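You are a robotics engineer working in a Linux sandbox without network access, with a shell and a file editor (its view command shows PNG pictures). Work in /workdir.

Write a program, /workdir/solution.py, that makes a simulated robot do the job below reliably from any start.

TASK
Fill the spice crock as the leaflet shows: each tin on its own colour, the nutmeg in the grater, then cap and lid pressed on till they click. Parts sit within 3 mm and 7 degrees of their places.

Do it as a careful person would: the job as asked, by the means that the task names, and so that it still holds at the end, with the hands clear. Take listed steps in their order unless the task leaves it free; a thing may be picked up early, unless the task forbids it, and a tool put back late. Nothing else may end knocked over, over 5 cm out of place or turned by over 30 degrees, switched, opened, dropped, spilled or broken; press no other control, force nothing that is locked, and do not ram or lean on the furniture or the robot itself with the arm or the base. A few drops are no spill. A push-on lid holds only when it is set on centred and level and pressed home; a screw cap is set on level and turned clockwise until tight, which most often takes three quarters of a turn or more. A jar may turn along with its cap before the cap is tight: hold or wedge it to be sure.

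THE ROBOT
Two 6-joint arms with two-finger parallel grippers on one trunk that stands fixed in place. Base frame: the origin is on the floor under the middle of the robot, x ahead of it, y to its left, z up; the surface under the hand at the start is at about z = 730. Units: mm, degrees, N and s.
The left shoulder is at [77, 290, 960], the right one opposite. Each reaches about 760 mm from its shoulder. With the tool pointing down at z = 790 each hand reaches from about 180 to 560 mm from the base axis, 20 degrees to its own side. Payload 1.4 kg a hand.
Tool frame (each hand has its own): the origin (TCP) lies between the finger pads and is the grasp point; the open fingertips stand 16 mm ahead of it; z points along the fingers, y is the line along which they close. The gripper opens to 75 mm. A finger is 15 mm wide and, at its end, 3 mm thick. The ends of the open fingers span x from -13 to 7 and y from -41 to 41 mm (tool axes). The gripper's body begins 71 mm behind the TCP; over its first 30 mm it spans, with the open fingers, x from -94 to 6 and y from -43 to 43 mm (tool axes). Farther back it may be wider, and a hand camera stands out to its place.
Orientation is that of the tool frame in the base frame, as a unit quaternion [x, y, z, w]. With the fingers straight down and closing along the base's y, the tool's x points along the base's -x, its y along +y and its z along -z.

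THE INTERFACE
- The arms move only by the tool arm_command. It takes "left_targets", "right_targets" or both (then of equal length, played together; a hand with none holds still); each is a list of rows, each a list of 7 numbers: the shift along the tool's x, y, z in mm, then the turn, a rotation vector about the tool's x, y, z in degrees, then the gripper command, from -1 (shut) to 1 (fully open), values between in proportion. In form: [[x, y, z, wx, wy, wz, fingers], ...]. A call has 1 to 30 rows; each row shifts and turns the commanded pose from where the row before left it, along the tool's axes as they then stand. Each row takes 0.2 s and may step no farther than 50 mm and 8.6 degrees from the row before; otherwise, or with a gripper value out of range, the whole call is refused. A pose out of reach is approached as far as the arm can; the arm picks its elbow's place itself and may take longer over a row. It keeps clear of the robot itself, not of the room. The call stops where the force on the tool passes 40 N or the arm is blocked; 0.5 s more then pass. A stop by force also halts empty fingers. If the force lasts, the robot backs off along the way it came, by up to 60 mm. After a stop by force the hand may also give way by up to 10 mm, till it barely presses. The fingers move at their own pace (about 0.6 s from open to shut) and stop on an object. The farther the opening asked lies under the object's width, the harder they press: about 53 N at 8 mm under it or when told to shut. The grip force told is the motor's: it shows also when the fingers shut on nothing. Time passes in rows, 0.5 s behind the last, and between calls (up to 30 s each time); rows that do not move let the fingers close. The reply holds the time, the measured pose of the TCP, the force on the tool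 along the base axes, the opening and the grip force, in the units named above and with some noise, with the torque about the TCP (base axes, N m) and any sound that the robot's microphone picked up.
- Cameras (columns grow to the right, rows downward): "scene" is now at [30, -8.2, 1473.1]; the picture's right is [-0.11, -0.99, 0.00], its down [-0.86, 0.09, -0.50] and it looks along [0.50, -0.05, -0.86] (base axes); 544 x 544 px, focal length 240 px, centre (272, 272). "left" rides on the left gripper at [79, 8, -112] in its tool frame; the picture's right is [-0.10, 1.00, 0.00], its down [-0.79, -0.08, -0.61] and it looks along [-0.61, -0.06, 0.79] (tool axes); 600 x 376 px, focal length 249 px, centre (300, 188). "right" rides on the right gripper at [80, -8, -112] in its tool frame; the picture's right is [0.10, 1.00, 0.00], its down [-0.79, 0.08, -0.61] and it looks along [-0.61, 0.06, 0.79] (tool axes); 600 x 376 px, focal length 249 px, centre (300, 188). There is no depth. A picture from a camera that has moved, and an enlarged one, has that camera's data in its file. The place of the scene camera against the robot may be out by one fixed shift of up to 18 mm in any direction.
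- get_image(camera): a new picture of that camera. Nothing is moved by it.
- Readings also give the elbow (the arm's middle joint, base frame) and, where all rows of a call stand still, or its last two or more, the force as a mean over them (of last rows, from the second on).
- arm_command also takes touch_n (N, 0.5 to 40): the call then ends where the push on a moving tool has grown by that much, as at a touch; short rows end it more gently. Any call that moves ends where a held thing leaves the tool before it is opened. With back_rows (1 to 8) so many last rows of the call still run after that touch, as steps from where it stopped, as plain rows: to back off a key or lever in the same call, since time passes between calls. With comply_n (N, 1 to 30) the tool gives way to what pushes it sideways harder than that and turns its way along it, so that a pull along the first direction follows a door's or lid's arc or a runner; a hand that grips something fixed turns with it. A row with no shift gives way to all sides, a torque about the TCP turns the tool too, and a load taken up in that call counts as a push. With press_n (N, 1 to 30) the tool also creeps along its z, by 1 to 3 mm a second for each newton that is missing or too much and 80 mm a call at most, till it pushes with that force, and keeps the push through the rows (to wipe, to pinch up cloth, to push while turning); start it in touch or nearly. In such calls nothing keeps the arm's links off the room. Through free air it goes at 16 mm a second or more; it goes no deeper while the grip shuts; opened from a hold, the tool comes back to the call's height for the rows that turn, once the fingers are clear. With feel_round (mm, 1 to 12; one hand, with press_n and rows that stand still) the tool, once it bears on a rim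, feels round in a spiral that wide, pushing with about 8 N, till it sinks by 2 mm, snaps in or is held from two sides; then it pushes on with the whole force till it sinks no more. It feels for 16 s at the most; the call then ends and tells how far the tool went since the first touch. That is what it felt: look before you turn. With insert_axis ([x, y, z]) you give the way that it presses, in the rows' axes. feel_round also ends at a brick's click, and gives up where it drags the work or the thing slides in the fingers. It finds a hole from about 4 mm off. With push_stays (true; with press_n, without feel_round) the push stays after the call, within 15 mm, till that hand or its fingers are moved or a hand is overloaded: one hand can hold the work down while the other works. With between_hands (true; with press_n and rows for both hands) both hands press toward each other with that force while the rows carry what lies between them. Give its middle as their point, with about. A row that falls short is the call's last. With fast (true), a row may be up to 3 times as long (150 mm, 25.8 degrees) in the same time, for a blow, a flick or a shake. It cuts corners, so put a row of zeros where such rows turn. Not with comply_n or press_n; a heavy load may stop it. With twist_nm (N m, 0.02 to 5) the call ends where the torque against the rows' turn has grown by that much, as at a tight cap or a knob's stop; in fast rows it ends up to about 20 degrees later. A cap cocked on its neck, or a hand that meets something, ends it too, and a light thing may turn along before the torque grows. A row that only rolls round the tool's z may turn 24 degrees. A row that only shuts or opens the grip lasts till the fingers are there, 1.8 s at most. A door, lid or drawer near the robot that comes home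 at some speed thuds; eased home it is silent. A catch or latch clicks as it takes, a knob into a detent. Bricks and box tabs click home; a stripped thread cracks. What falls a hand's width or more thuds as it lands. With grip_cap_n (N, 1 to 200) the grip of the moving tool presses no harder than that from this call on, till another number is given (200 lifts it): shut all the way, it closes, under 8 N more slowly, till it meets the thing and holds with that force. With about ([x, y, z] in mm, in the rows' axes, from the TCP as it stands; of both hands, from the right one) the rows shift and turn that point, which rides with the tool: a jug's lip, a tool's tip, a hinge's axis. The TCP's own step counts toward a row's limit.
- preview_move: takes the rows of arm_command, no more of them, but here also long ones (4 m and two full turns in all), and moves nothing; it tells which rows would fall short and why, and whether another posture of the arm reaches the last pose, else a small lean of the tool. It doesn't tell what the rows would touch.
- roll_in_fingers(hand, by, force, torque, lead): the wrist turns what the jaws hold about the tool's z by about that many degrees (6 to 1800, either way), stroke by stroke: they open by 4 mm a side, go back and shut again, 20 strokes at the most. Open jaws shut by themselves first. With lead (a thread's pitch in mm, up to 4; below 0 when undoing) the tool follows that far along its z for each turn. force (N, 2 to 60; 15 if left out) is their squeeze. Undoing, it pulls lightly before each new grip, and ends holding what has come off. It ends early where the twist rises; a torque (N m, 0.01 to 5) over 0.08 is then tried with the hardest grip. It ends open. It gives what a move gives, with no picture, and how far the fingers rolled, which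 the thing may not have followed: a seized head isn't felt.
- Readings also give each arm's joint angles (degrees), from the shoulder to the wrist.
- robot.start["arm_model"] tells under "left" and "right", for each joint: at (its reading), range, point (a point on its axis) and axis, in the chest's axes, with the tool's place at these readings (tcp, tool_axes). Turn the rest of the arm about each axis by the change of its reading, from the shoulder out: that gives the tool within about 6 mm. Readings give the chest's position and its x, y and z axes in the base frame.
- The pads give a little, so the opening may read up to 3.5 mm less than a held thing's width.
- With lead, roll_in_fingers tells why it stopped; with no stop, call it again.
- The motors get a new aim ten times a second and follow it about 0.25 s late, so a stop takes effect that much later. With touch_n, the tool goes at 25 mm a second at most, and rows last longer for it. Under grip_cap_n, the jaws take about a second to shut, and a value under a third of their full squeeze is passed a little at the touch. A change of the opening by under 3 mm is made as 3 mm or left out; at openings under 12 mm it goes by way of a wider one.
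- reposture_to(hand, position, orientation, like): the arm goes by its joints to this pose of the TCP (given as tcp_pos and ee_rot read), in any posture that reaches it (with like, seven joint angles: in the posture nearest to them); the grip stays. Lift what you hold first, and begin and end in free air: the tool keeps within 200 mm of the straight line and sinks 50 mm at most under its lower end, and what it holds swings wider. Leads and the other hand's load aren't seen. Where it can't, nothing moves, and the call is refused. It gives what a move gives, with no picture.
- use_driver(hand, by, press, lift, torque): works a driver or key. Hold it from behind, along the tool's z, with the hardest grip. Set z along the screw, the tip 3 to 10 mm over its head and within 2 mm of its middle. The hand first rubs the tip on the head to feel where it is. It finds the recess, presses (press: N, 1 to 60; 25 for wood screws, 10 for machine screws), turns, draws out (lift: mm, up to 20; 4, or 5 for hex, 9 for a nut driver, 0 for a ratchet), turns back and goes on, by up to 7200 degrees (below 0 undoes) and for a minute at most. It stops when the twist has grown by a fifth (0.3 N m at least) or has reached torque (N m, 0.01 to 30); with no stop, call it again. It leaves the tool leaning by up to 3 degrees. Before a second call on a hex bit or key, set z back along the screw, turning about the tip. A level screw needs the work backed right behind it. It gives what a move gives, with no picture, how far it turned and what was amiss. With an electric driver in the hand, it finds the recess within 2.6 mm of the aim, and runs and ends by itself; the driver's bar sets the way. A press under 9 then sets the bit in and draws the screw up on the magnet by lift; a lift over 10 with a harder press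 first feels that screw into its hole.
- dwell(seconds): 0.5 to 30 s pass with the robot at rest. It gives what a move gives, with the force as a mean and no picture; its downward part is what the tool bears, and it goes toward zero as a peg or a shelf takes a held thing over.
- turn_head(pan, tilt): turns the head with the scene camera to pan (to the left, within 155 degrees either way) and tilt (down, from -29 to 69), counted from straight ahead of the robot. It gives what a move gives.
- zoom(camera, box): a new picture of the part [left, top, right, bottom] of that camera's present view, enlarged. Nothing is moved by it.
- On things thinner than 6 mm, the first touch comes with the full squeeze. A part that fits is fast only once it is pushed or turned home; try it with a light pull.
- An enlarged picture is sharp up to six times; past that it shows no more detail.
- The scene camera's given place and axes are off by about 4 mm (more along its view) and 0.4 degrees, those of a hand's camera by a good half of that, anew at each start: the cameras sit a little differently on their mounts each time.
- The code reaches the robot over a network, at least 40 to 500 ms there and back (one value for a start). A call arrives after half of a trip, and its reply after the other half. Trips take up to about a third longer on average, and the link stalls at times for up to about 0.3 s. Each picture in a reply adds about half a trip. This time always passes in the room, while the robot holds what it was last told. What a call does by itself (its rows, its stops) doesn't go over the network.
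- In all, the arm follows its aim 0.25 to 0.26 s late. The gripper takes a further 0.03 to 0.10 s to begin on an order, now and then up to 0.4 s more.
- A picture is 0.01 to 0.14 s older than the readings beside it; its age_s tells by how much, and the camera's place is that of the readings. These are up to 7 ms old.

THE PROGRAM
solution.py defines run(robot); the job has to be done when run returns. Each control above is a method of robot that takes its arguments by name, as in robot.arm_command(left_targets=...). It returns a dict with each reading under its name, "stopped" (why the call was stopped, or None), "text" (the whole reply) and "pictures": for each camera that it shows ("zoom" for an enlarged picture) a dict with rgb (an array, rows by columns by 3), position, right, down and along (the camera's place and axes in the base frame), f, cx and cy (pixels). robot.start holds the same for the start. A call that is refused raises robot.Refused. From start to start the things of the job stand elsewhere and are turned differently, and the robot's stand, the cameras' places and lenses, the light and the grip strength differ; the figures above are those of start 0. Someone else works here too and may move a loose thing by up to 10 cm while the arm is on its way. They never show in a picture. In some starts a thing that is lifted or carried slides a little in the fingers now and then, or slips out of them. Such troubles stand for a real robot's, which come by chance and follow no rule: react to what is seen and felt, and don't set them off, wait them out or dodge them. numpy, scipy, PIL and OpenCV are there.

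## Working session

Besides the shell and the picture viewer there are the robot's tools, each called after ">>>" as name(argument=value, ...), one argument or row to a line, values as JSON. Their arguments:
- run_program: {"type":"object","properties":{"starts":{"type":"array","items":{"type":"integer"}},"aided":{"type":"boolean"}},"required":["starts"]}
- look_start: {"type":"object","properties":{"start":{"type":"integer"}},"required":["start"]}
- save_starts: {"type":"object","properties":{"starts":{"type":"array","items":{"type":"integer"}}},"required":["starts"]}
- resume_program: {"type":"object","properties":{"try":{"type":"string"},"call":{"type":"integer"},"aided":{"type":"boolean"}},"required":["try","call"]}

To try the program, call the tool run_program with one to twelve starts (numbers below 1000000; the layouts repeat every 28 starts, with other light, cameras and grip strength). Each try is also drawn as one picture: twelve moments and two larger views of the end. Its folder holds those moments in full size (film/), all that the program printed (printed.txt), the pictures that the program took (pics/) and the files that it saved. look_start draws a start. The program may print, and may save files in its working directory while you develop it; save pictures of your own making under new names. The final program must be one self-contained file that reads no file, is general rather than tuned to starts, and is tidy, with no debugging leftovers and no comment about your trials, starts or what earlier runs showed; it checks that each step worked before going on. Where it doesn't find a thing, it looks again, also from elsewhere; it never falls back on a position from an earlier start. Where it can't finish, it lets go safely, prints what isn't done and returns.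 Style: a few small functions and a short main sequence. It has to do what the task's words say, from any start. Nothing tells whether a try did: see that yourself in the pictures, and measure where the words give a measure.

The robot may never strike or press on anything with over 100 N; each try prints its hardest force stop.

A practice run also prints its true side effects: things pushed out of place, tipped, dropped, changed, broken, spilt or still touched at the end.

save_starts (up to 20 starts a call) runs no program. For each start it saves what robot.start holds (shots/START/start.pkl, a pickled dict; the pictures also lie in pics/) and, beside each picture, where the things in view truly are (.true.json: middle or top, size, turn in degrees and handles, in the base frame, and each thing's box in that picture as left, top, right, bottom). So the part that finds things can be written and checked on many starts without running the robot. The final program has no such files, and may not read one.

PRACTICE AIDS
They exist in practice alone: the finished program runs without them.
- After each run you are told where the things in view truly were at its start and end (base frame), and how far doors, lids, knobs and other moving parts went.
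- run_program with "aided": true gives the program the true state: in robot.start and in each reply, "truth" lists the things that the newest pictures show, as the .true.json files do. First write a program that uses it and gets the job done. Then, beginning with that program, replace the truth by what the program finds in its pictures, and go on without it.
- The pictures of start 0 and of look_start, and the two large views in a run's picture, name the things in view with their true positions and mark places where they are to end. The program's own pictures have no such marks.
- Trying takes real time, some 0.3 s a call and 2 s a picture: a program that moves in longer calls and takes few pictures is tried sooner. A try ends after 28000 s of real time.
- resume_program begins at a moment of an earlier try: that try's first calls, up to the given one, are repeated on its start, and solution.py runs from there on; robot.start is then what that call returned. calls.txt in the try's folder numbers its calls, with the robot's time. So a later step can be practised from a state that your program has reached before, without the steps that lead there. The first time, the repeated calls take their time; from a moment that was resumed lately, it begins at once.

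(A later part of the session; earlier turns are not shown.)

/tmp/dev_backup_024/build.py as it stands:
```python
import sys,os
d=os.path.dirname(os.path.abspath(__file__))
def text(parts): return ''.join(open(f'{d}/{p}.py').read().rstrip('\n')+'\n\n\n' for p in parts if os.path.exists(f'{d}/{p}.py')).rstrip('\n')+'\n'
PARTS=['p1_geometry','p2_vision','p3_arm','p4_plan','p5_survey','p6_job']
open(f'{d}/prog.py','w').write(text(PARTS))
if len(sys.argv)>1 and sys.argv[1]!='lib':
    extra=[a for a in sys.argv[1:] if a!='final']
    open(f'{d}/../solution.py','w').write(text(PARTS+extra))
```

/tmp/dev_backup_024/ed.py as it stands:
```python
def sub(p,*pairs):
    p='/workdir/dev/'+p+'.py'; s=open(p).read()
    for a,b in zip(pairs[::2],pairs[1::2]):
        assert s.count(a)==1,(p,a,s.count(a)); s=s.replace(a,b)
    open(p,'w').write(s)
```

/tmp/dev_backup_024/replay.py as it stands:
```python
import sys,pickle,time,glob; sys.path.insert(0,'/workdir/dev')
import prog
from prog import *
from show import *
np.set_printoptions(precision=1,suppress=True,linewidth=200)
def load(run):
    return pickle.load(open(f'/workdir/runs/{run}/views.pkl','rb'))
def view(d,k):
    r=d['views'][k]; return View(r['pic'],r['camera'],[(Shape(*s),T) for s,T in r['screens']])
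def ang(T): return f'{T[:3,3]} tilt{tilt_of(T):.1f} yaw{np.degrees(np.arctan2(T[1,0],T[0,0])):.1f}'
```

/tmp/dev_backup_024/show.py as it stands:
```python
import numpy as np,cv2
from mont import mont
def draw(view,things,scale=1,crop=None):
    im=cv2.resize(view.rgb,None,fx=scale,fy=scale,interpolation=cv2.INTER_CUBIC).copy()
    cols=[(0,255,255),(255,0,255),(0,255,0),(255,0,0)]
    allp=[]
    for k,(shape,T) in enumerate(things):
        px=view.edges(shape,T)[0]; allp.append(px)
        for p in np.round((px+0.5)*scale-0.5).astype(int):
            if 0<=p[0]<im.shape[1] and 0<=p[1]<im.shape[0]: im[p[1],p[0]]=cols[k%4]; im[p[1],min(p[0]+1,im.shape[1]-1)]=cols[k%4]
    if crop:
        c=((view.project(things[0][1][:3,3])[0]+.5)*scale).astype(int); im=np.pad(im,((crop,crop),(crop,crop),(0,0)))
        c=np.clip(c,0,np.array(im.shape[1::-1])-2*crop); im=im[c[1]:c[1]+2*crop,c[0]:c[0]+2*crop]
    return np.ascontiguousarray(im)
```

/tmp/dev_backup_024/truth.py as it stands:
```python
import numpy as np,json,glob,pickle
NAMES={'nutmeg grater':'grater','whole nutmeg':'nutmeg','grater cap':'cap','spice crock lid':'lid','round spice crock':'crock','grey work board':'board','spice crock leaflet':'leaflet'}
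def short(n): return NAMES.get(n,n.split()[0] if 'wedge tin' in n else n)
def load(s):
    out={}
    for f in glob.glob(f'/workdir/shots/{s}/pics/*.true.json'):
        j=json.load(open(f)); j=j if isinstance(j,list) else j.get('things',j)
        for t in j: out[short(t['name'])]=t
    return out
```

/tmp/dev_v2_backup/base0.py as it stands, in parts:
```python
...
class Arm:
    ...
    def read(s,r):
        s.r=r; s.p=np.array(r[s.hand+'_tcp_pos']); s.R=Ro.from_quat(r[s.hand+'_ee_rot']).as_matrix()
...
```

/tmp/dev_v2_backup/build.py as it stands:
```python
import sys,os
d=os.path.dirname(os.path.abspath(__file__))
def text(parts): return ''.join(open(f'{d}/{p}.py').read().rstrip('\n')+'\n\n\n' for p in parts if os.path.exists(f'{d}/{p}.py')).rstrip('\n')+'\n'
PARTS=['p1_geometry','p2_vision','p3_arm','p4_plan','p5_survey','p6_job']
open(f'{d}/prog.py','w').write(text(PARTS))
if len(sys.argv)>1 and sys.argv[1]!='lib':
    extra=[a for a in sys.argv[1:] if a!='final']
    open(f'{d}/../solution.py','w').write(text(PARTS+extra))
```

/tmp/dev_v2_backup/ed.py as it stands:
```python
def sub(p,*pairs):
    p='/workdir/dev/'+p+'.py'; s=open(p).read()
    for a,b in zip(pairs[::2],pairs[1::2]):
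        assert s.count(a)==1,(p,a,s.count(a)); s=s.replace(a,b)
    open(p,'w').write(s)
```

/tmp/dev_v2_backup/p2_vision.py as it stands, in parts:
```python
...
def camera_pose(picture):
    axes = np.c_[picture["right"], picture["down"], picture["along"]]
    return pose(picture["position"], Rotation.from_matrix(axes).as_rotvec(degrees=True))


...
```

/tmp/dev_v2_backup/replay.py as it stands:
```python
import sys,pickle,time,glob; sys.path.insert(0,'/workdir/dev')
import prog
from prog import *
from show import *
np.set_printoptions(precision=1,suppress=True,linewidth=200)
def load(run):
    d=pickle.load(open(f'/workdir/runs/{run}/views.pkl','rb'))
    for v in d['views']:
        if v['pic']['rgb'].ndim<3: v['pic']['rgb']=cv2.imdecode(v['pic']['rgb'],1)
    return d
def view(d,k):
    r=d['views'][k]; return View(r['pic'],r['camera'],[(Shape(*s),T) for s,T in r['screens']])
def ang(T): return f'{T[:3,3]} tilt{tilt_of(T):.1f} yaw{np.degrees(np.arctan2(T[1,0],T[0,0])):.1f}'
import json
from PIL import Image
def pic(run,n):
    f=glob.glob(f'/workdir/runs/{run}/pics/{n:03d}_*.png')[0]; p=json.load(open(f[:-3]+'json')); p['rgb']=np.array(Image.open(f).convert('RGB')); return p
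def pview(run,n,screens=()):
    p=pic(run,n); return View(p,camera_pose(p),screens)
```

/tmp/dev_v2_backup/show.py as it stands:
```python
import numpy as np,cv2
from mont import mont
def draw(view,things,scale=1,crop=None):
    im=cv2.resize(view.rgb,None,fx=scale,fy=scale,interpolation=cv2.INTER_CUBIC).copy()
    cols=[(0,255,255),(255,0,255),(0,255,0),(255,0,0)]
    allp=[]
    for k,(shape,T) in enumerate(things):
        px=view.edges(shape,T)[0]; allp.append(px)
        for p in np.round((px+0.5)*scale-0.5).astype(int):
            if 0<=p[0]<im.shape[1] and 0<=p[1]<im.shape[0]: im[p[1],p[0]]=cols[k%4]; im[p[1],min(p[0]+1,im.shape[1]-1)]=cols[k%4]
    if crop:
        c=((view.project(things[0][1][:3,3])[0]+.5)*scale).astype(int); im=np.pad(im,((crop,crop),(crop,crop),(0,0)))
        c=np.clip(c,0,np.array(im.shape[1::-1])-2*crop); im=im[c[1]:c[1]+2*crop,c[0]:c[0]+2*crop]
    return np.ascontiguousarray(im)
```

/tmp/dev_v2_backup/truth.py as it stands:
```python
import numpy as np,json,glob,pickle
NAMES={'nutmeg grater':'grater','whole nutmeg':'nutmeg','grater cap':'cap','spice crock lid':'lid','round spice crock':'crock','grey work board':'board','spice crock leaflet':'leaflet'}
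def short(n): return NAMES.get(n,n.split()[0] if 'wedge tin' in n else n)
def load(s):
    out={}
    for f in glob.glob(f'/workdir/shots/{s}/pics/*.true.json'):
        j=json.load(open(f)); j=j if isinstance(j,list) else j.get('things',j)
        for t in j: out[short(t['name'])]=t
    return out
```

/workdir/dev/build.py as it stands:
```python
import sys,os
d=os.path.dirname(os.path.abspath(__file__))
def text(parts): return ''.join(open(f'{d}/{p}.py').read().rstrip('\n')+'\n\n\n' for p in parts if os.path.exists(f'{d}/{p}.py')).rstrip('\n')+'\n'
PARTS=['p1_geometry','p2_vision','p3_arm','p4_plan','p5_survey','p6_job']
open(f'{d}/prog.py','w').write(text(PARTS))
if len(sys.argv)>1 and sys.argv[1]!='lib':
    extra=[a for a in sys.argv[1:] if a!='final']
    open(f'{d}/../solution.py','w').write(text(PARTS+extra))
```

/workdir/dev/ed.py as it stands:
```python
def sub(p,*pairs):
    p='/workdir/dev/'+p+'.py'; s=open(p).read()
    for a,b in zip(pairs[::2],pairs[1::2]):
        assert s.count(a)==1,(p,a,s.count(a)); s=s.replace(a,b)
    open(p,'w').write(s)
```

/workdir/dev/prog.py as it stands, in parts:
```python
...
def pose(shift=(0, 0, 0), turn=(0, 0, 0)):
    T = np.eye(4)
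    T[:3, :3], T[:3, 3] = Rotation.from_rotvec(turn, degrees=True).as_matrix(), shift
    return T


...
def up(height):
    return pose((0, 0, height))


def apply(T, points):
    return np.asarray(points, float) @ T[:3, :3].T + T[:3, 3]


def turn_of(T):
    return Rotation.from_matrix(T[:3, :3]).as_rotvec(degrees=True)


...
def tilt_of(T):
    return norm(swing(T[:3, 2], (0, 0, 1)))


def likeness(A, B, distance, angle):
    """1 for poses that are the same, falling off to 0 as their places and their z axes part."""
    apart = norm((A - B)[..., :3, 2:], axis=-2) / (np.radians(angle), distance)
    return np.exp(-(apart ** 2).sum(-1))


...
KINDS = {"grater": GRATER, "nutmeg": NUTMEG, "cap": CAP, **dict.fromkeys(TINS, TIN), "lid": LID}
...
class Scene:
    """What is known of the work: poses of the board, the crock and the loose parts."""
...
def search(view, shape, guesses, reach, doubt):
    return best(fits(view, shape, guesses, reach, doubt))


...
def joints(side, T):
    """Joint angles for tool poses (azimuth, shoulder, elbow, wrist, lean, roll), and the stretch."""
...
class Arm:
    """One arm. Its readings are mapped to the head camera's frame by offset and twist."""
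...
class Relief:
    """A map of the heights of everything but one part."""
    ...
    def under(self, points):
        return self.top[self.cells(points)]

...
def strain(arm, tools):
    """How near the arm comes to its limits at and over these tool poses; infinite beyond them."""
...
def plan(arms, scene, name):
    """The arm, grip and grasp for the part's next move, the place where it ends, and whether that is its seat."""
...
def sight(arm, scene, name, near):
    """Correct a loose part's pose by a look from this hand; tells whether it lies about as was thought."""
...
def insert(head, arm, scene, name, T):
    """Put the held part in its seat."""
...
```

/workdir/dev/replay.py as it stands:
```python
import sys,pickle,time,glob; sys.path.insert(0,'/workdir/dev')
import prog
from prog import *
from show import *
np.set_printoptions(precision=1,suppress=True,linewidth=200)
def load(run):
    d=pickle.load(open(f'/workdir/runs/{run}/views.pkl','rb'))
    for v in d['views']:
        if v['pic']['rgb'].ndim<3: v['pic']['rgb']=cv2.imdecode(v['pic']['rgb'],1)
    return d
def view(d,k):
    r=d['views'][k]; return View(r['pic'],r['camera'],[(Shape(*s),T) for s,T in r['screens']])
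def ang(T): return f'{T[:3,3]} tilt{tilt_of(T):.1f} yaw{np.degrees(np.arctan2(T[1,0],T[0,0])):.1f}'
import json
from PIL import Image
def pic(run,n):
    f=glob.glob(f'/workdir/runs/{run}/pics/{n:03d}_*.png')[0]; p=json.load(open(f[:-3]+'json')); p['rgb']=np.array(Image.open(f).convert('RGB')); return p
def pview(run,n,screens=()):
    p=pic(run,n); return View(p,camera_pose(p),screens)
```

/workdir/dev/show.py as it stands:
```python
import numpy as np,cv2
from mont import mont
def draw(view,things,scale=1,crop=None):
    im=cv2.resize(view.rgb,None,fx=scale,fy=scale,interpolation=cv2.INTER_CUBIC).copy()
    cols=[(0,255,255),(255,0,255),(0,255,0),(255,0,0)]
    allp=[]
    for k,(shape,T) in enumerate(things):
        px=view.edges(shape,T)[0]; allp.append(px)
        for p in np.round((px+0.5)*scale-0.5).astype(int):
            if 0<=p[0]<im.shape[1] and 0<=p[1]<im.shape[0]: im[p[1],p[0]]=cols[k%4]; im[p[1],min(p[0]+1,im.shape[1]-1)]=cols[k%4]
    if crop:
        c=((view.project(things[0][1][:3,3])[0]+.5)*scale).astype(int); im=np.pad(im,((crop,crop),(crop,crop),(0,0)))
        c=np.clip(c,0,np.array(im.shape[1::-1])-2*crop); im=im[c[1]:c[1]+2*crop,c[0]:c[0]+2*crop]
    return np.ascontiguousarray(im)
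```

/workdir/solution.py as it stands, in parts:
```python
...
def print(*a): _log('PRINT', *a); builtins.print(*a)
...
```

>>> run_program(
  starts=[218,216],
  aided=true,
)

```text
start 218: the program ran to its end; ended at 191 s after 78 calls; force stops 0; side effects: none; picture: runs/033_start218/film.png
truly, at the start (base frame, mm): round spice crock middle [485.0, -20.0, 759.0], turned -91.0 degrees; paprika wedge tin middle [431.0, -183.0, 764.0], turned 80.0 degrees; ginger wedge tin middle [531.0, -355.0, 764.0], turned -151.0 degrees; bay wedge tin middle [391.0, -350.0, 764.0], turned -161.0 degrees; turmeric wedge tin middle [536.0, -180.0, 764.0], turned 169.0 degrees; sumac wedge tin middle [428.0, -473.0, 764.0], turned -71.0 degrees; mace wedge tin middle [532.0, -274.0, 764.0], turned 134.0 degrees; juniper wedge tin middle [596.0, -481.0, 762.0], turned -54.0 degrees; cloves wedge tin middle [330.0, -174.0, 752.0], turned -97.0 degrees; nutmeg grater middle [581.0, 427.0, 763.0], turned 10.0 degrees; whole nutmeg middle [481.0, 404.0, 752.0], turned 4.0 degrees; grater cap middle [479.0, 337.0, 749.0], turned -144.0 degrees; spice crock lid middle [494.0, 202.0, 775.0], turned -91.0 degrees; grey work board middle [489.0, -20.0, 738.0], turned -91.0 degrees
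truly, at the end (base frame, mm): round spice crock middle [485.0, -20.0, 759.0], turned -91.0 degrees; paprika wedge tin middle [431.0, -183.0, 764.0], turned 80.0 degrees; ginger wedge tin middle [531.0, -355.0, 764.0], turned -151.0 degrees; bay wedge tin middle [391.0, -350.0, 764.0], turned -161.0 degrees; turmeric wedge tin middle [536.0, -180.0, 764.0], turned 169.0 degrees; sumac wedge tin middle [428.0, -473.0, 764.0], turned -71.0 degrees; mace wedge tin middle [532.0, -274.0, 764.0], turned 134.0 degrees; juniper wedge tin middle [596.0, -481.0, 762.0], turned -54.0 degrees; cloves wedge tin middle [330.0, -174.0, 752.0], turned -97.0 degrees; nutmeg grater middle [485.0, -20.0, 771.0], turned -72.0 degrees; whole nutmeg middle [484.0, -18.0, 764.0], turned -48.0 degrees; grater cap middle [479.0, 337.0, 749.0], turned -144.0 degrees; spice crock lid middle [494.0, 202.0, 775.0], turned -91.0 degrees
Error('test done')
                               ^^^^^^^^^^^^^^^^^^^^^^^^^^^
KeyError: 'test done'

start 216: the program ran to its end; ended at 187 s after 88 calls; force stops 0; side effects: none; picture: runs/033_start216/film.png
truly, at the start (base frame, mm): round spice crock middle [473.0, -10.0, 759.0], turned -90.0 degrees; paprika wedge tin middle [312.0, -220.0, 752.0], turned 51.0 degrees; ginger wedge tin middle [554.0, -361.0, 764.0], turned 99.0 degrees; bay wedge tin middle [355.0, -350.0, 761.0], turned 128.0 degrees; turmeric wedge tin middle [528.0, -169.0, 764.0], turned 170.0 degrees; sumac wedge tin middle [400.0, -473.0, 764.0], turned -28.0 degrees; mace wedge tin middle [526.0, -263.0, 764.0], turned 135.0 degrees; juniper wedge tin middle [562.0, -493.0, 762.0], turned -49.0 degrees; cloves wedge tin middle [422.0, -165.0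, 764.0], turned 113.0 degrees; nutmeg grater middle [454.0, 436.0, 763.0], turned 136.0 degrees; whole nutmeg middle [272.0, 426.0, 740.0], turned -40.0 degrees; grater cap middle [524.0, 342.0, 749.0], turned -104.0 degrees; spice crock lid middle [361.0, 222.0, 774.0], turned 99.0 degrees; grey work board middle [477.0, -10.0, 738.0], turned -90.0 degrees
truly, at the end (base frame, mm): round spice crock middle [473.0, -10.0, 759.0], turned -90.0 degrees; paprika wedge tin middle [312.0, -220.0, 752.0], turned 51.0 degrees; ginger wedge tin middle [554.0, -361.0, 764.0], turned 99.0 degrees; bay wedge tin middle [355.0, -350.0, 761.0], turned 128.0 degrees; turmeric wedge tin middle [528.0, -169.0, 764.0], turned 170.0 degrees; sumac wedge tin middle [400.0, -473.0, 764.0], turned -28.0 degrees; mace wedge tin middle [526.0, -263.0, 764.0], turned 135.0 degrees; juniper wedge tin middle [562.0, -493.0, 762.0], turned -49.0 degrees; cloves wedge tin middle [422.0, -165.0, 764.0], turned 112.0 degrees; nutmeg grater middle [474.0, -10.0, 771.0], turned 42.0 degrees; grater cap middle [524.0, 342.0, 749.0], turned -105.0 degrees; spice crock lid middle [361.0, 222.0, 774.0], turned 99.0 degrees
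Looking again: no grasp takes the nutmeg to its seat.
Error('test done')
                               ^^^^^^^^^^^^^^^^^^^^^^^^^^^
KeyError: 'test done'
```

```bash
cd /workdir; cp dev/final_v2.txt solution.py; grep -A22 "plan -> nutmeg" runs/033_start218/log.txt | cut -c1-230; echo; grep "calibrate ->" runs/033_start216/log.txt;  grep -A40 -m1 "plan -> nutmeg" runs/033_start216/log.txt | cut -c1-230; python3 -c "
import pickle
d=pickle.load(open('runs/033_start216/views.pkl','rb')); print(d['truth'].get('nutmeg'))
for i,v in enumerate(d['views']):
    if 'nutmeg' in v['truth']: print(i, v['truth']['nutmeg']['centre'], end='; ')"
```

```text
plan -> nutmeg  true [ -4. 424.] z752.0 t0 seen tilt0.0 yaw0.1 left lean 26 pick q[15 54 98 72 -3  1] s337 put [474.5 -21.7 795.4] q[-37  42  62  48  -1  -4] s443 final True
[121 #49] pick left nutmeg
  v26 nutmeg 0.83 [474.4 413.2 743.6] tilt0.8 yaw0.8 moved [ 0.8  8.8 -3.8 -0.2  0.8  0.7]
  v27 nutmeg 0.82 [473.9 412.6 744.8] tilt0.8 yaw0.5 moved [-0.6 -0.6  1.2  0.4  0.  -0.3]
  reach -> off [ 0.  -0.2 -0.3 -0.   0.3  0.1]
  set_fingers -> w 18.8
  v28 nutmeg 0.85 [474.2 413.9 772.6] tilt1.3 yaw0.9 moved [-0.5 -0.6  1.  -0.5  0.5  0.5]
[145 #58] insert left nutmeg
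  v29 nutmeg 0.91 [475.7 -25.2 824. ] tilt0.8 yaw-46.8 moved [ 0.7 -0.6 -0.6  0.3  0.3  0.2]
  v29 crock 0.60 [473.8 -23.3 750.2] tilt0.4 yaw-1.5 moved [-0.7 -2.1  2.8 -0.3 -0.3  0.1]
  v30 nutmeg 0.89 [469.9 -23.1 811.6] tilt0.3 yaw-46.5 moved [ 0.5 -0.4 -0.4 -0.  -0.1 -0.1]
  v30 crock 0.58 [475.2 -21.3 749.5] tilt0.3 yaw-1.4 moved [ 1.4  2.  -0.7 -0.   0.1  0.1]
  v31 nutmeg 0.90 [473.6 -21.5 809.5] tilt0.3 yaw-46.3 moved [-0.5  0.2  0.2 -0.2  0.2  0.2]
  v31 crock 0.58 [475.1 -21.1 749.4] tilt0.4 yaw-1.4 moved [-0.1  0.2 -0.1  0.  -0.   0. ]
  line_up -> [-1.4 -0.4 50.1  0.1  0.4] true [-4.  2.] z815.0 t22
  lower -> True nutmeg [-0.4  0.9 38.3  0.1  0.2]
v32 crock 0.66 [474.5 -21.2 747.4] tilt0.5 yaw-1.6 moved [-0. -0.  0. -0. -0. -0.]
v33 crock 0.67 [474.5 -21.2 747.4] tilt0.5 yaw-1.5 moved [-0.  0.  0.  0. -0. -0.]
stays_in -> nutmeg True true [-1.  2.] z764.0 t23
survey -> v38 
Traceback (most recent call last):
  File "solution.py", line 1361, in run
    try: _run(_Robot(robot))

calibrate -> offset [-16.2 -14.2  10.2] twist [ 2.1 -3.3 -2.1] mount [-0.6 -1.   1.6]
calibrate -> offset [-10.1 -15.7   5.2] twist [ 1.3  3.7 -0.7] mount [ 2.5 -3.3 -0.3]
plan -> nutmeg  true [-201.  436.] z740.0 t174 seen tilt0.0 yaw-0.2 left lean 26 pick q[ 25  72 133  73  19 -50] s208 put [461.2 -17.4 800.6] q[-36  41  61  43  -1  10] s445 final True
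[109 #50] pick left nutmeg
  v26 nutmeg 0.81 [249.1 416.7 735.8] tilt0.7 yaw-0.4 moved [-11.4  -0.9  -4.8   0.7  -0.   -0.2]
TROUBLE no grasp takes the nutmeg to its seat
PRINT Looking again: no grasp takes the nutmeg to its seat.
v27 crock 0.62 [461.6 -17.4 752.6] tilt0.2 yaw-0.5 moved [-0.   0.   0.   0.  -0.  -0.1]
v28 crock 0.64 [461.3 -17.5 752.6] tilt0.2 yaw-0.2 moved [-0.  0.  0.  0. -0. -0.]
survey -> v29 nutmeg 0.38
plan -> nutmeg  true [-201.  436.] z740.0 t174 seen tilt0.0 yaw-0.1 left lean 26 pick q[ 25  67 124  55  23 -86] s243 put [461.2 -17.4 800.6] q[-36  41  61  43  -1  10] s445 final True
[126 #59] pick left nutmeg
  v33 nutmeg 0.77 [245.4 416.1 738.5] tilt0.3 yaw-0.1 moved [-15.1  -1.5  -2.1   0.1  -0.2  -0. ]
  v34 nutmeg 0.75 [247.6 413.4 738.3] tilt0.3 yaw-3.7 moved [ 2.3 -2.8 -0.2  0.1  0.  -3.6]
  reach -> off [-0.5  1.2 -0.6  0.3  0.1  0.1]
  set_fingers -> w 18.7
  v35 nutmeg 0.86 [249.  411.6 767. ] tilt1.4 yaw-2.7 moved [ 1.4 -4.1 -0.2  1.   0.2  1.7]
[151 #68] insert left nutmeg
  v36 nutmeg 0.91 [462.5 -18.6 825.1] tilt0.5 yaw-157.0 moved [ 0.8 -1.  -0.8 -0.2  0.2  0.2]
  v36 crock 0.60 [457.9 -21.4 751.3] tilt1.0 yaw-0.7 moved [-3.5 -3.9 -1.3 -0.6  0.8 -0.4]
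  v37 nutmeg 0.81 [456.2 -23.5 816.1] tilt1.7 yaw-157.1 moved [-0.1  0.2  0.2 -0.2 -0.3 -0. ]
  v37 crock 0.59 [459.1 -19.8 750.3] tilt0.9 yaw-0.4 moved [ 1.2  1.6 -1.1  0.1  0.   0.3]
  v38 nutmeg 0.81 [459.6 -20.2 809.2] tilt1.1 yaw-156.9 moved [ 0.5 -0.6 -0.5 -0.   0.1  0. ]
  v38 crock 0.59 [459.  -20.1 750.4] tilt0.9 yaw-0.4 moved [-0.1 -0.3  0.1  0.1  0.   0. ]
  line_up -> [ 0.4 -0.2 48.8 -2.3 -1. ] true [-2.  2.] z815.0 t164
  lower -> True nutmeg [ 3.3  1.3 38.4 -2.2 -1.1]
v39 crock 0.62 [461.6 -17.4 752.6] tilt0.2 yaw-0.5 moved [-0.   0.   0.   0.  -0.  -0.1]
v40 crock 0.65 [461.3 -17.5 752.6] tilt0.2 yaw-0.2 moved [-0.  0.  0.  0. -0. -0.]
stays_in -> nutmeg True true [ 1. -1.] z764.0 t158
survey -> v45 
Traceback (most recent call last):
  File "solution.py", line 1361, in run
    try: _run(_Robot(robot))
         ~~~~^^^^^^^^^^^^^^^
  File "solution.py", line 1250, in run
    fill(head, arms, scene)
    ~~~~^^^^^^^^^^^^^^^^^^^
  File "solution.py", line 1235, in fill
    move(head, arms, scene, scene.todo[0])
    ~~~~^^^^^^^^^^^^^^^^^^^^^^^^^^^^^^^^^^
  File "solution.py", line 1370, in move
    if len(scene.seated) >= 2: raise KeyError('test done')
                               ^^^^^^^^^^^^^^^^^^^^^^^^^^^
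{'name': 'whole nutmeg', 'centre': [474.0, -11.0, 764.0], 'size': [20.0, 20.0, 20.0], 'yaw': 158.0, 'tilt': 158, 'foot_top_z': [750.0, 778.0]}
0 [272.0, 426.0, 740.0]; 1 [272.0, 426.0, 740.0]; 2 [272.0, 426.0, 740.0]; 3 [272.0, 426.0, 740.0]; 4 [272.0, 426.0, 740.0]; 5 [272.0, 426.0, 740.0]; 6 [272.0, 426.0, 740.0]; 7 [272.0, 426.0, 740.0]; 8 [272.0, 426.0, 740.0]; 9 [272.0, 426.0, 740.0]; 10 [272.0, 426.0, 740.0]; 11 [272.0, 426.0, 740.0]; 12 [272.0, 426.0, 740.0]; 13 [272.0, 426.0, 740.0]; 14 [272.0, 426.0, 740.0]; 15 [272.0, 426.0, 740.0]; 16 [272.0, 426.0, 740.0]; 17 [272.0, 426.0, 740.0]; 18 [272.0, 426.0, 740.0]; 19 [272.0, 426.0, 740.0]; 20 [272.0, 426.0, 740.0]; 21 [272.0, 426.0, 740.0]; 22 [272.0, 426.0, 740.0]; 23 [272.0, 426.0, 740.0]; 24 [272.0, 426.0, 740.0]; 25 [272.0, 426.0, 740.0]; 26 [272.0, 426.0, 740.0]; 27 [272.0, 426.0, 740.0]; 28 [272.0, 426.0, 740.0]; 29 [272.0, 426.0, 740.0]; 30 [272.0, 426.0, 740.0]; 31 [272.0, 426.0, 740.0]; 32 [272.0, 426.0, 740.0]; 33 [272.0, 426.0, 740.0]; 34 [272.0, 426.0, 740.0]; 35 [270.0, 427.0, 769.0]; 36 [475.0, -6.0, 829.0]; 37 [468.0, -12.0, 821.0]; 38 [471.0, -8.0, 815.0]; 39 [474.0, -11.0, 764.0]; 40 [474.0, -11.0, 764.0]; 41 [474.0, -11.0, 764.0]; 42 [474.0, -11.0, 764.0]; 43 [474.0, -11.0, 764.0]; 44 [474.0, -11.0, 764.0]; 45 [474.0, -11.0, 764.0]; 46 [474.0, -11.0, 764.0]; 47 [474.0, -11.0, 764.0]; 
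```

```bash
cd /workdir/dev; python3 - <<'E'
from replay import *
st=pickle.load(open('/workdir/shots/0/start.pkl','rb'))
class R: start=st
a=Arm(R,'left',1)
T=[camera_pose(pic('032_start218',n))@inv(a.given_mount) for n in (71,73,82,89,103,106,111)]
for t in T: print(t[:3,3], turn_of(inv(T[2])@t), joints(1,t)[0])
E
sed -n 1,180p p2_vision.py
```

```text
[472.3 395.7 822.6] [0.5 1.2 0.9] [14.4 62.8 96.2 61.  -3.7  0.9]
[478.  409.  784.6] [0.6 1.1 0.2] [16.2 56.3 96.2 67.5 -4.7  1.8]
[480.1 410.9 791.9] [ 0. -0.  0.] [16.2 57.5 96.6 67.8 -4.1  1.4]
[481.3 420.3 801. ] [-3.5 30.6 -0.4] [15.6 31.7 45.2 11.7  0.4  1.5]
[478.5 394.8 822.6] [ -9.9  -0.  -19.3] [ 12.   61.8  94.6  59.6   7.6 -21.7]
[479.4 404.2 785.6] [ -9.7   0.3 -19.7] [ 13.4  56.4  96.   66.3   6.7 -20.8]
[477.8 410.  790.8] [ -9.9  -0.1 -17.5] [ 14.   57.4  96.3  66.3   6.8 -18.1]
# ---------------------------------------------------------------- fitting shapes to pictures

def camera_pose(picture):
    axes = np.c_[picture["right"], picture["down"], picture["along"]]
    return pose(picture["position"], Rotation.from_matrix(axes).as_rotvec(degrees=True))


def enlarge(robot, camera, lens, eye, points, margin):
    """A picture of the points and a margin about them, from a camera whose pose is eye."""
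    local = apply(inv(eye), points)
    spots = np.concatenate([(local[:, :2] + m) / np.maximum(local[:, 2:], 40) for m in (-margin, margin)])
    size = np.array(lens["rgb"].shape[1::-1])
    spots = np.clip(spots * lens["f"] + (lens["cx"], lens["cy"]), 0, size)
    half = size * max(1 / 12, (np.ptp(spots, axis=0) / size / 2).max())
    middle = np.clip((spots.min(0) + spots.max(0)) / 2, half, size - half)
    return robot.zoom(camera=camera, box=[round(v) for v in (*(middle - half), *(middle + half))])["pictures"]["zoom"]


class View:
    """A picture with its camera's pose, and the things that may hide others in it."""

    def __init__(self, picture, camera, screens=()):
        self.rgb, self.f, self.camera, self.screens = picture["rgb"], picture["f"], camera, list(screens)
        self.centre, self.size = np.array([picture["cx"], picture["cy"]]) - 0.5, np.array(self.rgb.shape[1::-1])
        self.colours = 0.75 * np.log((self.rgb + np.float32(15)) / (np.float32(335) - self.rgb))  # highlights undone
        light = cv2.GaussianBlur(np.log(self.rgb.astype(np.float32) + 30), (0, 0), 0.8)
        self.slopes, self.maps = (cv2.Sobel(light, -1, 1, 0) / 8, cv2.Sobel(light, -1, 0, 1) / 8), None

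    @property
    def eye(self):
        return self.camera[:3, 3]

    def project(self, points):
        """Pixels and depths of points."""
        local = (points - self.eye) @ self.camera[:3, :3]
        depth = np.maximum(local[..., 2], 1.0)
        return local[..., :2] / depth[..., None] * self.f + self.centre, depth

    def ray(self, pixel):
        return unit(self.camera[:3, :3] @ np.r_[(pixel - self.centre) / self.f, 1])

    def at_height(self, pixel, z):
        ray = self.ray(pixel)
        return self.eye + ray * (z - self.eye[2]) / ray[2]

    def outline(self, points):
        """The pixels within the hull of the points."""
        hull = cv2.convexHull(np.clip(self.project(points)[0], -1e4, 1e4).round().astype(np.int32))
        return cv2.fillConvexPoly(np.zeros(self.size[::-1], np.uint8), hull, 1) > 0

    def sees(self, points, solids):
        """Which points are in the picture and not behind one of the solids."""
        pixels = self.project(points)[0]
        inside = ((pixels > 2) & (pixels < self.size - 3)).all(1)
        triangles = np.concatenate([apply(T, shape.triangles) for shape, T in solids + self.screens])
        spots = self.project(triangles)[0]
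        near = ((spots.max(1) >= pixels.min(0)) & (spots.min(1) <= pixels.max(0))).all(1)
        a, b, c = triangles[near].transpose(1, 0, 2)
        normal, out = np.cross(b - a, c - a), self.eye - a
        height = (normal * out).sum(1)
        planes = np.stack([-normal, np.cross(c - a, out), np.cross(out, b - a)])[:, height > 1e-6]
        planes = (planes / height[height > 1e-6, None]).astype(np.float32)
        rays = (points - self.eye - 0.7 * unit(points - self.eye)).astype(np.float32)
        for batch in np.array_split(np.flatnonzero(inside), len(points) // 300 + 1):
            whole, u, v = planes @ rays[batch].T
            inside[batch] = ~((u >= 0) & (v >= 0) & (u + v <= whole) & (whole > 1)).any(0)
        return inside

    def edges(self, shape, T):
        """Visible edge points: pixels, normals, weights, and how a change of pose moves them."""
        i = shape.edges_facing(apply(inv(T), self.eye))
        i = i[self.sees(apply(T, shape.points[i]), [(shape, T)])]
        points = apply(T, shape.points[i])
        pixels, depth = self.project(points)
        along = unit(self.project(points + 0.1 * shape.along[i] @ T[:3, :3].T)[0] - pixels)
        normals = along[:, ::-1] * (-1, 1)
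        pull = np.c_[normals * self.f, ((self.centre - pixels) * normals).sum(1)] @ self.camera[:3, :3].T
        pull /= depth[:, None]
        _, cell, crowd = np.unique(pixels // 3 @ (1, 1000), return_inverse=True, return_counts=True)
        return pixels, normals, shape.weight[i] / crowd[cell], np.c_[pull, np.radians(np.cross(points - T[:3, 3], pull))]

    def steps(self, pixels, normals, span):
        """Offsets and strengths of the picture's edges along each normal."""
        offsets = np.arange(-span - 1.0, span + 2)
        grid = (pixels[:, None] + offsets[:, None] * normals[:, None]).astype(np.float32)
        gx, gy = (cv2.remap(slope, grid, None, cv2.INTER_LINEAR) for slope in self.slopes)
        across, strength = edge_strength(gx, gy, normals[:, :1, None], normals[:, 1:, None])
        before, here, after = across[:, :-2], across[:, 1:-1], across[:, 2:]
        fine = np.clip((after - before) / np.maximum(2 * (2 * here - before - after), 1e-9), -0.5, 0.5)
        return offsets[1:-1] + fine, strength[:, 1:-1] * ((here > before) & (here >= after))


def edge_strength(gx, gy, nx, ny):
    across = norm(gx * nx + gy * ny, axis=-1)
    clean = np.maximum(across - 1.5 * norm(gx * ny - gy * nx, axis=-1), 0)
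    return across, clean / (clean + 0.03)


def fit(view, shape, start, doubt, spans=(8, 4, 3), T=None):
    """The pose that lays the shape's edges on the picture's, and the share of them that match.

    doubt: how far the pose may be from start: across and up (mm), in tilt and in turn (degrees).
    T: where to begin, if not at start.
    """
    T, prior = start if T is None else T, np.diag(1 / np.repeat(doubt, (2, 1, 2, 1)) ** 2)
    for span in spans:
        pixels, normals, weight, pull = view.edges(shape, T)
        if len(pixels) < 10:
            return T, 0.0
        offsets, strength = view.steps(pixels, normals, span + 2)
        change, strayed = np.zeros(6), change_between(start, T)
        for blur in np.geomspace(span / 2, max(span / 5, 0.8), 5):
            match = strength * np.exp(-0.5 * ((offsets - (pull @ change)[:, None]) / blur) ** 2)
            trust = weight / (match.sum(1) + 0.15) / (2 * blur) ** 2
            change = np.linalg.solve(pull.T * (trust * match.sum(1)) @ pull + prior,
                                     pull.T @ (trust * (match * offsets).sum(1)) - prior @ strayed)
        T = nudge(T, change)
    return T, np.average(match.max(1), weights=weight)


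def slide(view, shape, T, reach):
    """The best few places for the shape within reach (mm) across the picture, with their scores."""
    pad, step = 160, 2
    if view.maps is None:
        angles = np.arange(8, dtype=np.float32) * np.float32(np.pi / 8)
        maps = [cv2.GaussianBlur(edge_strength(*view.slopes, np.cos(a), np.sin(a))[1], (0, 0), 1.5) for a in angles]
        view.maps = np.pad(maps, ((0, 0), (pad, pad), (pad, pad)))
    pixels, normals, weight, _ = view.edges(shape, T)
    if len(pixels) < 10:
        return [(T, 0.0)]
    origin, depth = view.project(T[:3, 3])
    r = int(min(reach * view.f / depth, pad - 1))
    ways = np.round(np.arctan2(normals[:, 1], normals[:, 0]) * 8 / np.pi).astype(int) % 8
    votes = sum(w * view.maps[way, y - r:y + r + 1:step, x - r:x + r + 1:step]
                for way, (x, y), w in zip(ways, np.round(pixels).astype(int) + pad, weight.astype(np.float32)))
    rows, columns = np.nonzero(votes == cv2.dilate(votes, np.ones((5, 5))))
    found = []
    for i in np.argsort(-votes[rows, columns])[:3]:
        place = view.eye + view.ray(origin + (columns[i] * step - r, rows[i] * step - r)) * norm(T[:3, 3] - view.eye)
        found.append((pose(place - T[:3, 3]) @ T, votes[rows[i], columns[i]] / weight.sum()))
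    return found


def fits(view, shape, guesses, reach, doubt):
    """Several scored fits from rough poses."""
    slid = sorted((found for T in guesses for found in slide(view, shape, T, reach)), key=lambda found: -found[1])
    return [fit(view, shape, T, doubt, spans) for T, _ in slid[:3] for spans in ((8, 4, 3), (20, 9, 4, 3))]


def search(view, shape, guesses, reach, doubt):
    return best(fits(view, shape, guesses, reach, doubt))


def locate(view, shape, start, reach, doubt):
    """The best fit near a pose: search, then jolt the fit for as long as that improves it."""
    found = search(view, shape, around(start, view, (0, -reach / 2, reach / 2)), reach, doubt)
    size = np.ptp(shape.corners[:, 0])
    depth, angle = norm(start[:3, 3] - view.eye) * min(4 / size, 0.06), min(800 / size, 12)
    for _ in range(4):
        T, score = found
        jolts = around(T, view, (-depth, depth)) + around(T, view, (0,), (-angle, angle)) + tipped(T, angle)
        usual = pose(T[:3, 3], turn_of(start))
        found = best([found] + [fit(view, shape, usual, doubt, (10, 4, 3), P) for P in jolts])
        if found[1] < score + 0.02:
            break
    return found


def tipped(T, angle):
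    return [nudge(T, np.r_[0, 0, 0, x, y, 0] * angle) for x, y in ((1, 0), (-1, 0), (0, 1), (0, -1))]


def around(T, view, depths=(0,), angles=(0,)):
    """T moved away from the camera and turned about its own axis."""
    away = unit(T[:3, 3] - view.eye)
    return [pose(away * depth) @ T @ spin(angle) for depth in depths for angle in angles]


def best(findings):
    return max(findings, key=lambda found: found[1])
```

```bash
cd /workdir/dev; python3 - <<'E'
import sys; sys.path.insert(0,'/workdir/dev')
from ed import sub
sub('p6_job','''    if score < 0.35 or likeness(seen, arm.part, 5, 5) < 0.3:
''','''    if name != "nutmeg" and (score < 0.35 or likeness(seen, arm.part, 5, 5) < 0.3):
''','''    if not sight(arm, scene, name, near=False) or np.isinf(strain(arm, scene.loose[name] @ grasp)):
        return False
''','''    if not sight(arm, scene, name, near=False):
        return False
    if np.isinf(strain(arm, scene.loose[name] @ grasp)):
        scene.loose[name][2, 3] = T[2, 3]  # for the new plan, the head's estimate of the height is the better one
        return False
''')
E
python3 build.py lib; cd ..; for f in runs/0{18,19,22,24,30}_start*/log.txt; do grep -H "MOVED" $f | grep -v "nutmeg" | python3 -c "
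import sys,re
for l in sys.stdin:
    m=re.search(r'(\d+_start\d+).*MOVED (\w+) (\[.*?\]) (\[.*?\])',l); a,b=eval(m[3]),eval(m[4]); d=((a[0]-b[0])**2+(a[1]-b[1])**2)**.5
    if d>25: print(m[1],m[2],a,b,round(d))
"; done | head -70
```

```text
018_start14 lid [530.0, 274.0, 775.0] [545.0, 317.0, 775.0] 46
019_start26 lid [476.0, 210.0, 775.0] [494.0, 188.0, 775.0] 28
```

```bash
cd /workdir; cat > dev/t_moves.py <<'E'
import pickle,glob,re,numpy as np
for r in sorted(glob.glob('/workdir/runs/0[123]*_start*')):
    if r.split('/')[-1][:3] not in ('018','019','022','024','030'): continue
    try: L=open(r+'/log.txt').read(); d=pickle.load(open(r+'/views.pkl','rb'))
    except Exception: continue
    names=set(re.findall(r'PRINT Looking again: the (\w+) is not where it was',L))
    for n in names:
        last=None
        for v in d['views']:
            t=v.get('truth',{}).get(n) if isinstance(v.get('truth'),dict) else None
            if not t or 'centre' not in t: continue
            c=np.array(t['centre'])
            if last is not None and np.hypot(*(c-last)[:2])>12:
                print(r.split('/')[-1],n,last,c,(c-last)[:2],round(np.hypot(*(c-last)[:2]))); break
            last=c
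E
python3 dev/t_moves.py
```

```text
018_start0 turmeric [ 529. -167.  791.] [313. -73. 779.] [-216.   94.] 236
018_start14 bay [ 363. -294.  761.] [341. 177. 786.] [-22. 471.] 472
019_start16 nutmeg [413. 437. 778.] [480.  -5. 836.] [  67. -442.] 447
019_start19 grater [611. 486. 763.] [595. 426. 763.] [-16. -60.] 62
019_start20 grater [454. 436. 763.] [451. 369. 763.] [ -3. -67.] 67
019_start22 grater [581. 427. 763.] [527. 406. 763.] [-54. -21.] 58
022_start62 grater [356. 513. 746.] [358. 525. 766.] [ 2. 12.] 12
022_start64 paprika [ 323. -297.  752.] [ 297. -216.  752.] [-26.  81.] 85
022_start67 ginger [ 602. -305.  788.] [315. -15. 778.] [-287.  290.] 408
022_start68 turmeric [ 529. -118.  788.] [314. -27. 780.] [-215.   91.] 233
022_start82 grater [340. 466. 746.] [327. 468. 768.] [-13.   2.] 13
024_start85 grater [392. 454. 746.] [380. 455. 772.] [-12.   1.] 12
024_start90 turmeric [ 519. -156.  787.] [290.  48. 780.] [-229.  204.] 307
024_start93 bay [ 316. -299.  752.] [ 272. -236.  752.] [-44.  63.] 77
024_start98 bay [ 369. -295.  748.] [ 354. -296.  767.] [-15.  -1.] 15
024_start99 bay [ 445. -331.  789.] [ 506. -146.  760.] [ 61. 185.] 195
030_start141 turmeric [ 589. -178.  764.] [ 516. -155.  764.] [-73.  23.] 77
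030_start159 sumac [ 431. -468.  772.] [367.  49. 778.] [-64. 517.] 521
030_start159 grater [611. 486. 763.] [596. 429. 763.] [-15. -57.] 59
030_start160 ginger [ 554. -361.  764.] [ 499. -349.  764.] [-55.  12.] 56
030_start166 bay [ 330. -235.  752.] [ 303. -183.  752.] [-27.  52.] 59
030_start173 grater [673. 376. 745.] [721. 295. 746.] [ 48. -81.] 94
```

```bash
cd /workdir/dev; nproc; cat > t_mc.py <<'E'
from replay import *
import os,re
class R: start=pickle.load(open('/workdir/shots/0/start.pkl','rb'))
if not os.path.exists('/tmp/scenes.pkl'):
    S={}
    for r in sorted(glob.glob('/workdir/runs/0[23]*_start*')+glob.glob('/workdir/runs/019*')):
        k=int(r.split('start')[1])%28
        if k in S or not os.path.exists(r+'/views.pkl') or r.split('/')[-1][:3] not in ('019','022','024','030'): continue
        d=pickle.load(open(r+'/views.pkl','rb')); v=next((v for v in d['views'] if 'scene' in v),None)
        if not v or len(v['scene'][3])<12: continue
        off=[np.array([float(x) for x in m.split()]) for m in re.findall(r'calibrate -> offset \[(.*?)\]',open(r+'/log.txt').read())]
        S[k]=(v['scene'],off)
    pickle.dump(S,open('/tmp/scenes.pkl','wb'))
S=pickle.load(open('/tmp/scenes.pkl','rb')); print(sorted(S))
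def one(i):
    rng=np.random.default_rng(i); k=sorted(S)[i%len(S)]; (b,c,bays,loose,_),off=S[k]
    names=list(KINDS); j=rng.integers(12); name=names[j]
    sc=Scene(b,c,bays,{n:loose[n].copy() for n in names[j:]},names[:j]); arms=(Arm(R,'left',1),Arm(R,'right',-1))
    for a,o in zip(arms,off): a.offset=pose(o)
    rel=Relief(sc,but=name,margin=8); T0=sc.loose[name]; sh=KINDS[name].shape
    if 10<tilt_of(T0)<60: return None
    for _ in range(200):
        a=rng.uniform(0,6.283); T=pose(rng.uniform(50,100)*np.array([np.cos(a),np.sin(a),0]))@T0; p=apply(T,sh.points); u=rel.under(p)
        if np.ptp(u)<2 and abs(u.max()-p[:,2].min())<4: break
    else: return None
    sc.loose[name]=T=up(u.max()-p[:,2].min())@T; s=''
    for m in range(5):
        try: arm,grip,g,(P,rest),final=plan(arms,sc,name)
        except Trouble as e: return f'FAIL layout {k} {name} {T0[:3,3].round()} -> {T[:3,3].round()} tilt {tilt_of(T):.0f} step {m}'
        if final: return f'ok{m}'
        sc.loose[name]=rest
    return f'LOOP layout {k} {name} {T[:3,3].round()}'
from multiprocessing import Pool
from collections import Counter
with Pool(os.cpu_count()) as p:
    C=Counter()
    for r in p.imap_unordered(one,range(int(sys.argv[1]))):
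        if r and r[0]!='o': print(r,flush=True)
        C[r and r[:4]]+=1
print(C)
E
time python3 t_mc.py 600
```

```text
2
[1, 4, 5, 6, 7, 8, 9, 10, 11, 12, 13, 14, 15, 16, 17, 18, 19, 20, 21, 22, 23, 24, 25, 26, 27]
FAIL layout 5 grater [643. 387. 753.] -> [700. 424. 753.] tilt 86 step 0
Counter({'ok0': 468, 'ok1': 71, None: 53, 'ok2': 7, 'FAIL': 1})
real	1m45.288s
user	3m25.298s
sys	0m0.986s
```

```bash
cd /workdir; python3 dev/build.py final; cp solution.py dev/final_v3.txt; diff dev/final_v2.txt solution.py; python3 - <<'E'
import ast,re
s=open('/workdir/solution.py').read(); t=ast.parse(s)
defs=set()
for n in ast.walk(t):
    if isinstance(n,(ast.FunctionDef,ast.ClassDef)): defs.add(n.name)
for n in t.body:
    if isinstance(n,ast.Assign):
        for x in ast.walk(n.targets[0]):
            if isinstance(x,ast.Name): defs.add(x.id)
    if isinstance(n,(ast.Import,ast.ImportFrom)): defs|={a.asname or a.name for a in n.names}
print('unused',[d for d in defs if len(re.findall(r'\b'+d+r'\b',s))<2])
print('longest line',max(map(len,s.split('\n'))),'lines',s.count('\n'))
print('longest functions',sorted(((n.end_lineno-n.lineno+1,n.name) for n in ast.walk(t) if isinstance(n,ast.FunctionDef)))[-5:])
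E
grep -n "open(\|pickle\|truth\|debug\|print(" solution.py; grep -n "#" solution.py | grep -v "# ---" | cut -c1-190
```

```text
1021c1021
<     if score < 0.35 or likeness(seen, arm.part, 5, 5) < 0.3:
---
>     if name != "nutmeg" and (score < 0.35 or likeness(seen, arm.part, 5, 5) < 0.3):
1047c1047,1050
<     if not sight(arm, scene, name, near=False) or np.isinf(strain(arm, scene.loose[name] @ grasp)):
---
>     if not sight(arm, scene, name, near=False):
>         return False
>     if np.isinf(strain(arm, scene.loose[name] @ grasp)):
>         scene.loose[name][2, 3] = T[2, 3]  # for the new plan, the head's estimate of the height is the better one
unused ['run']
longest line 128 lines 1261
longest functions [(20, 'pick'), (21, 'calibrate'), (21, 'slide'), (24, 'find'), (28, 'plan')]
1240:            print(f"Looking again: {trouble}.")
1254:        print("The crock is filled and closed.")
1256:        print(f"Stopped: {trouble}. Not in place: {', '.join(scene.todo)}.")
146:    width: float      # across the place where it is gripped
147:    tips: tuple       # heights of the fingertips on it, the best first
148:    seat: float       # height of its underside in the filled crock
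149:    clear: float      # height of its underside while it is lined up
150:    mouth: float      # height of its underside just before it goes in
151:    within: float = 1.2  # how well it has to be lined up
152:    sure: tuple = (0.38, 0.28)  # the least share of its edges that a hand's camera must see, from afar and near
154:    leans: tuple = (-21, -14, -7, 0, 7, 14, 20, 26, 32, 38, 44, 48)  # of the fingers against the axis
155:    headings: tuple = tuple(map(spin, np.arange(0, 360, 11.25)))     # of the fingers round the axis
156:    play: float = 10     # between it and each open finger
157:    sides: tuple = ()    # its directions that may point down when it has fallen over
162:TIN = Kind(Shape(prism(TIN_OUTLINE, 0, 28.25), prism(TIN_OUTLINE, 21.6, 23),  # its body and its gold stripe
182:TINS = "turmeric", "bay", "ginger", "paprika", "cloves", "juniper", "mace", "sumac"  # clockwise round the crock
194:    placed: str = None  # the part that was let go over its seat but has not been seen in it yet
195:    mistaken: list = field(default_factory=list)  # (name, pose) of sightings that a closer look did not bear out
263:        self.colours = 0.75 * np.log((self.rgb + np.float32(15)) / (np.float32(335) - self.rgb))  # highlights undone
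426:FINGER = (15, -7, 3), (-23, -30.5, 9), (-47, -72, 20), (-60, -94, 27)  # z, back edge, thickness
429:SLACK = np.array([0.7, 1.6, 1.6, 2.6, 2.0, 2.4])  # joint travel that takes up friction and play
430:STIFFNESS = np.array([400, 400, 300, 25, 16, 20])  # N m per radian
599:REGRASP = 4.0  # the effort that it takes to set a part down and pick it up again
671:    if kind is TIN and tilt_of(T) > 115:  # it is let go nose up, which leaves room for the finger there
742:COLOURS = {  # log red, green and blue, against the board's grey
747:SHINY = {"cap": 2.0, "grater": 5.0}  # how many times more their colour varies
954:    for tile in tiles if last is not None else ():  # it most likely lies as it did before
989:CARRY = 140  # height of the empty hand over the board between places
1050:        scene.loose[name][2, 3] = T[2, 3]  # for the new plan, the head's estimate of the height is the better one
```

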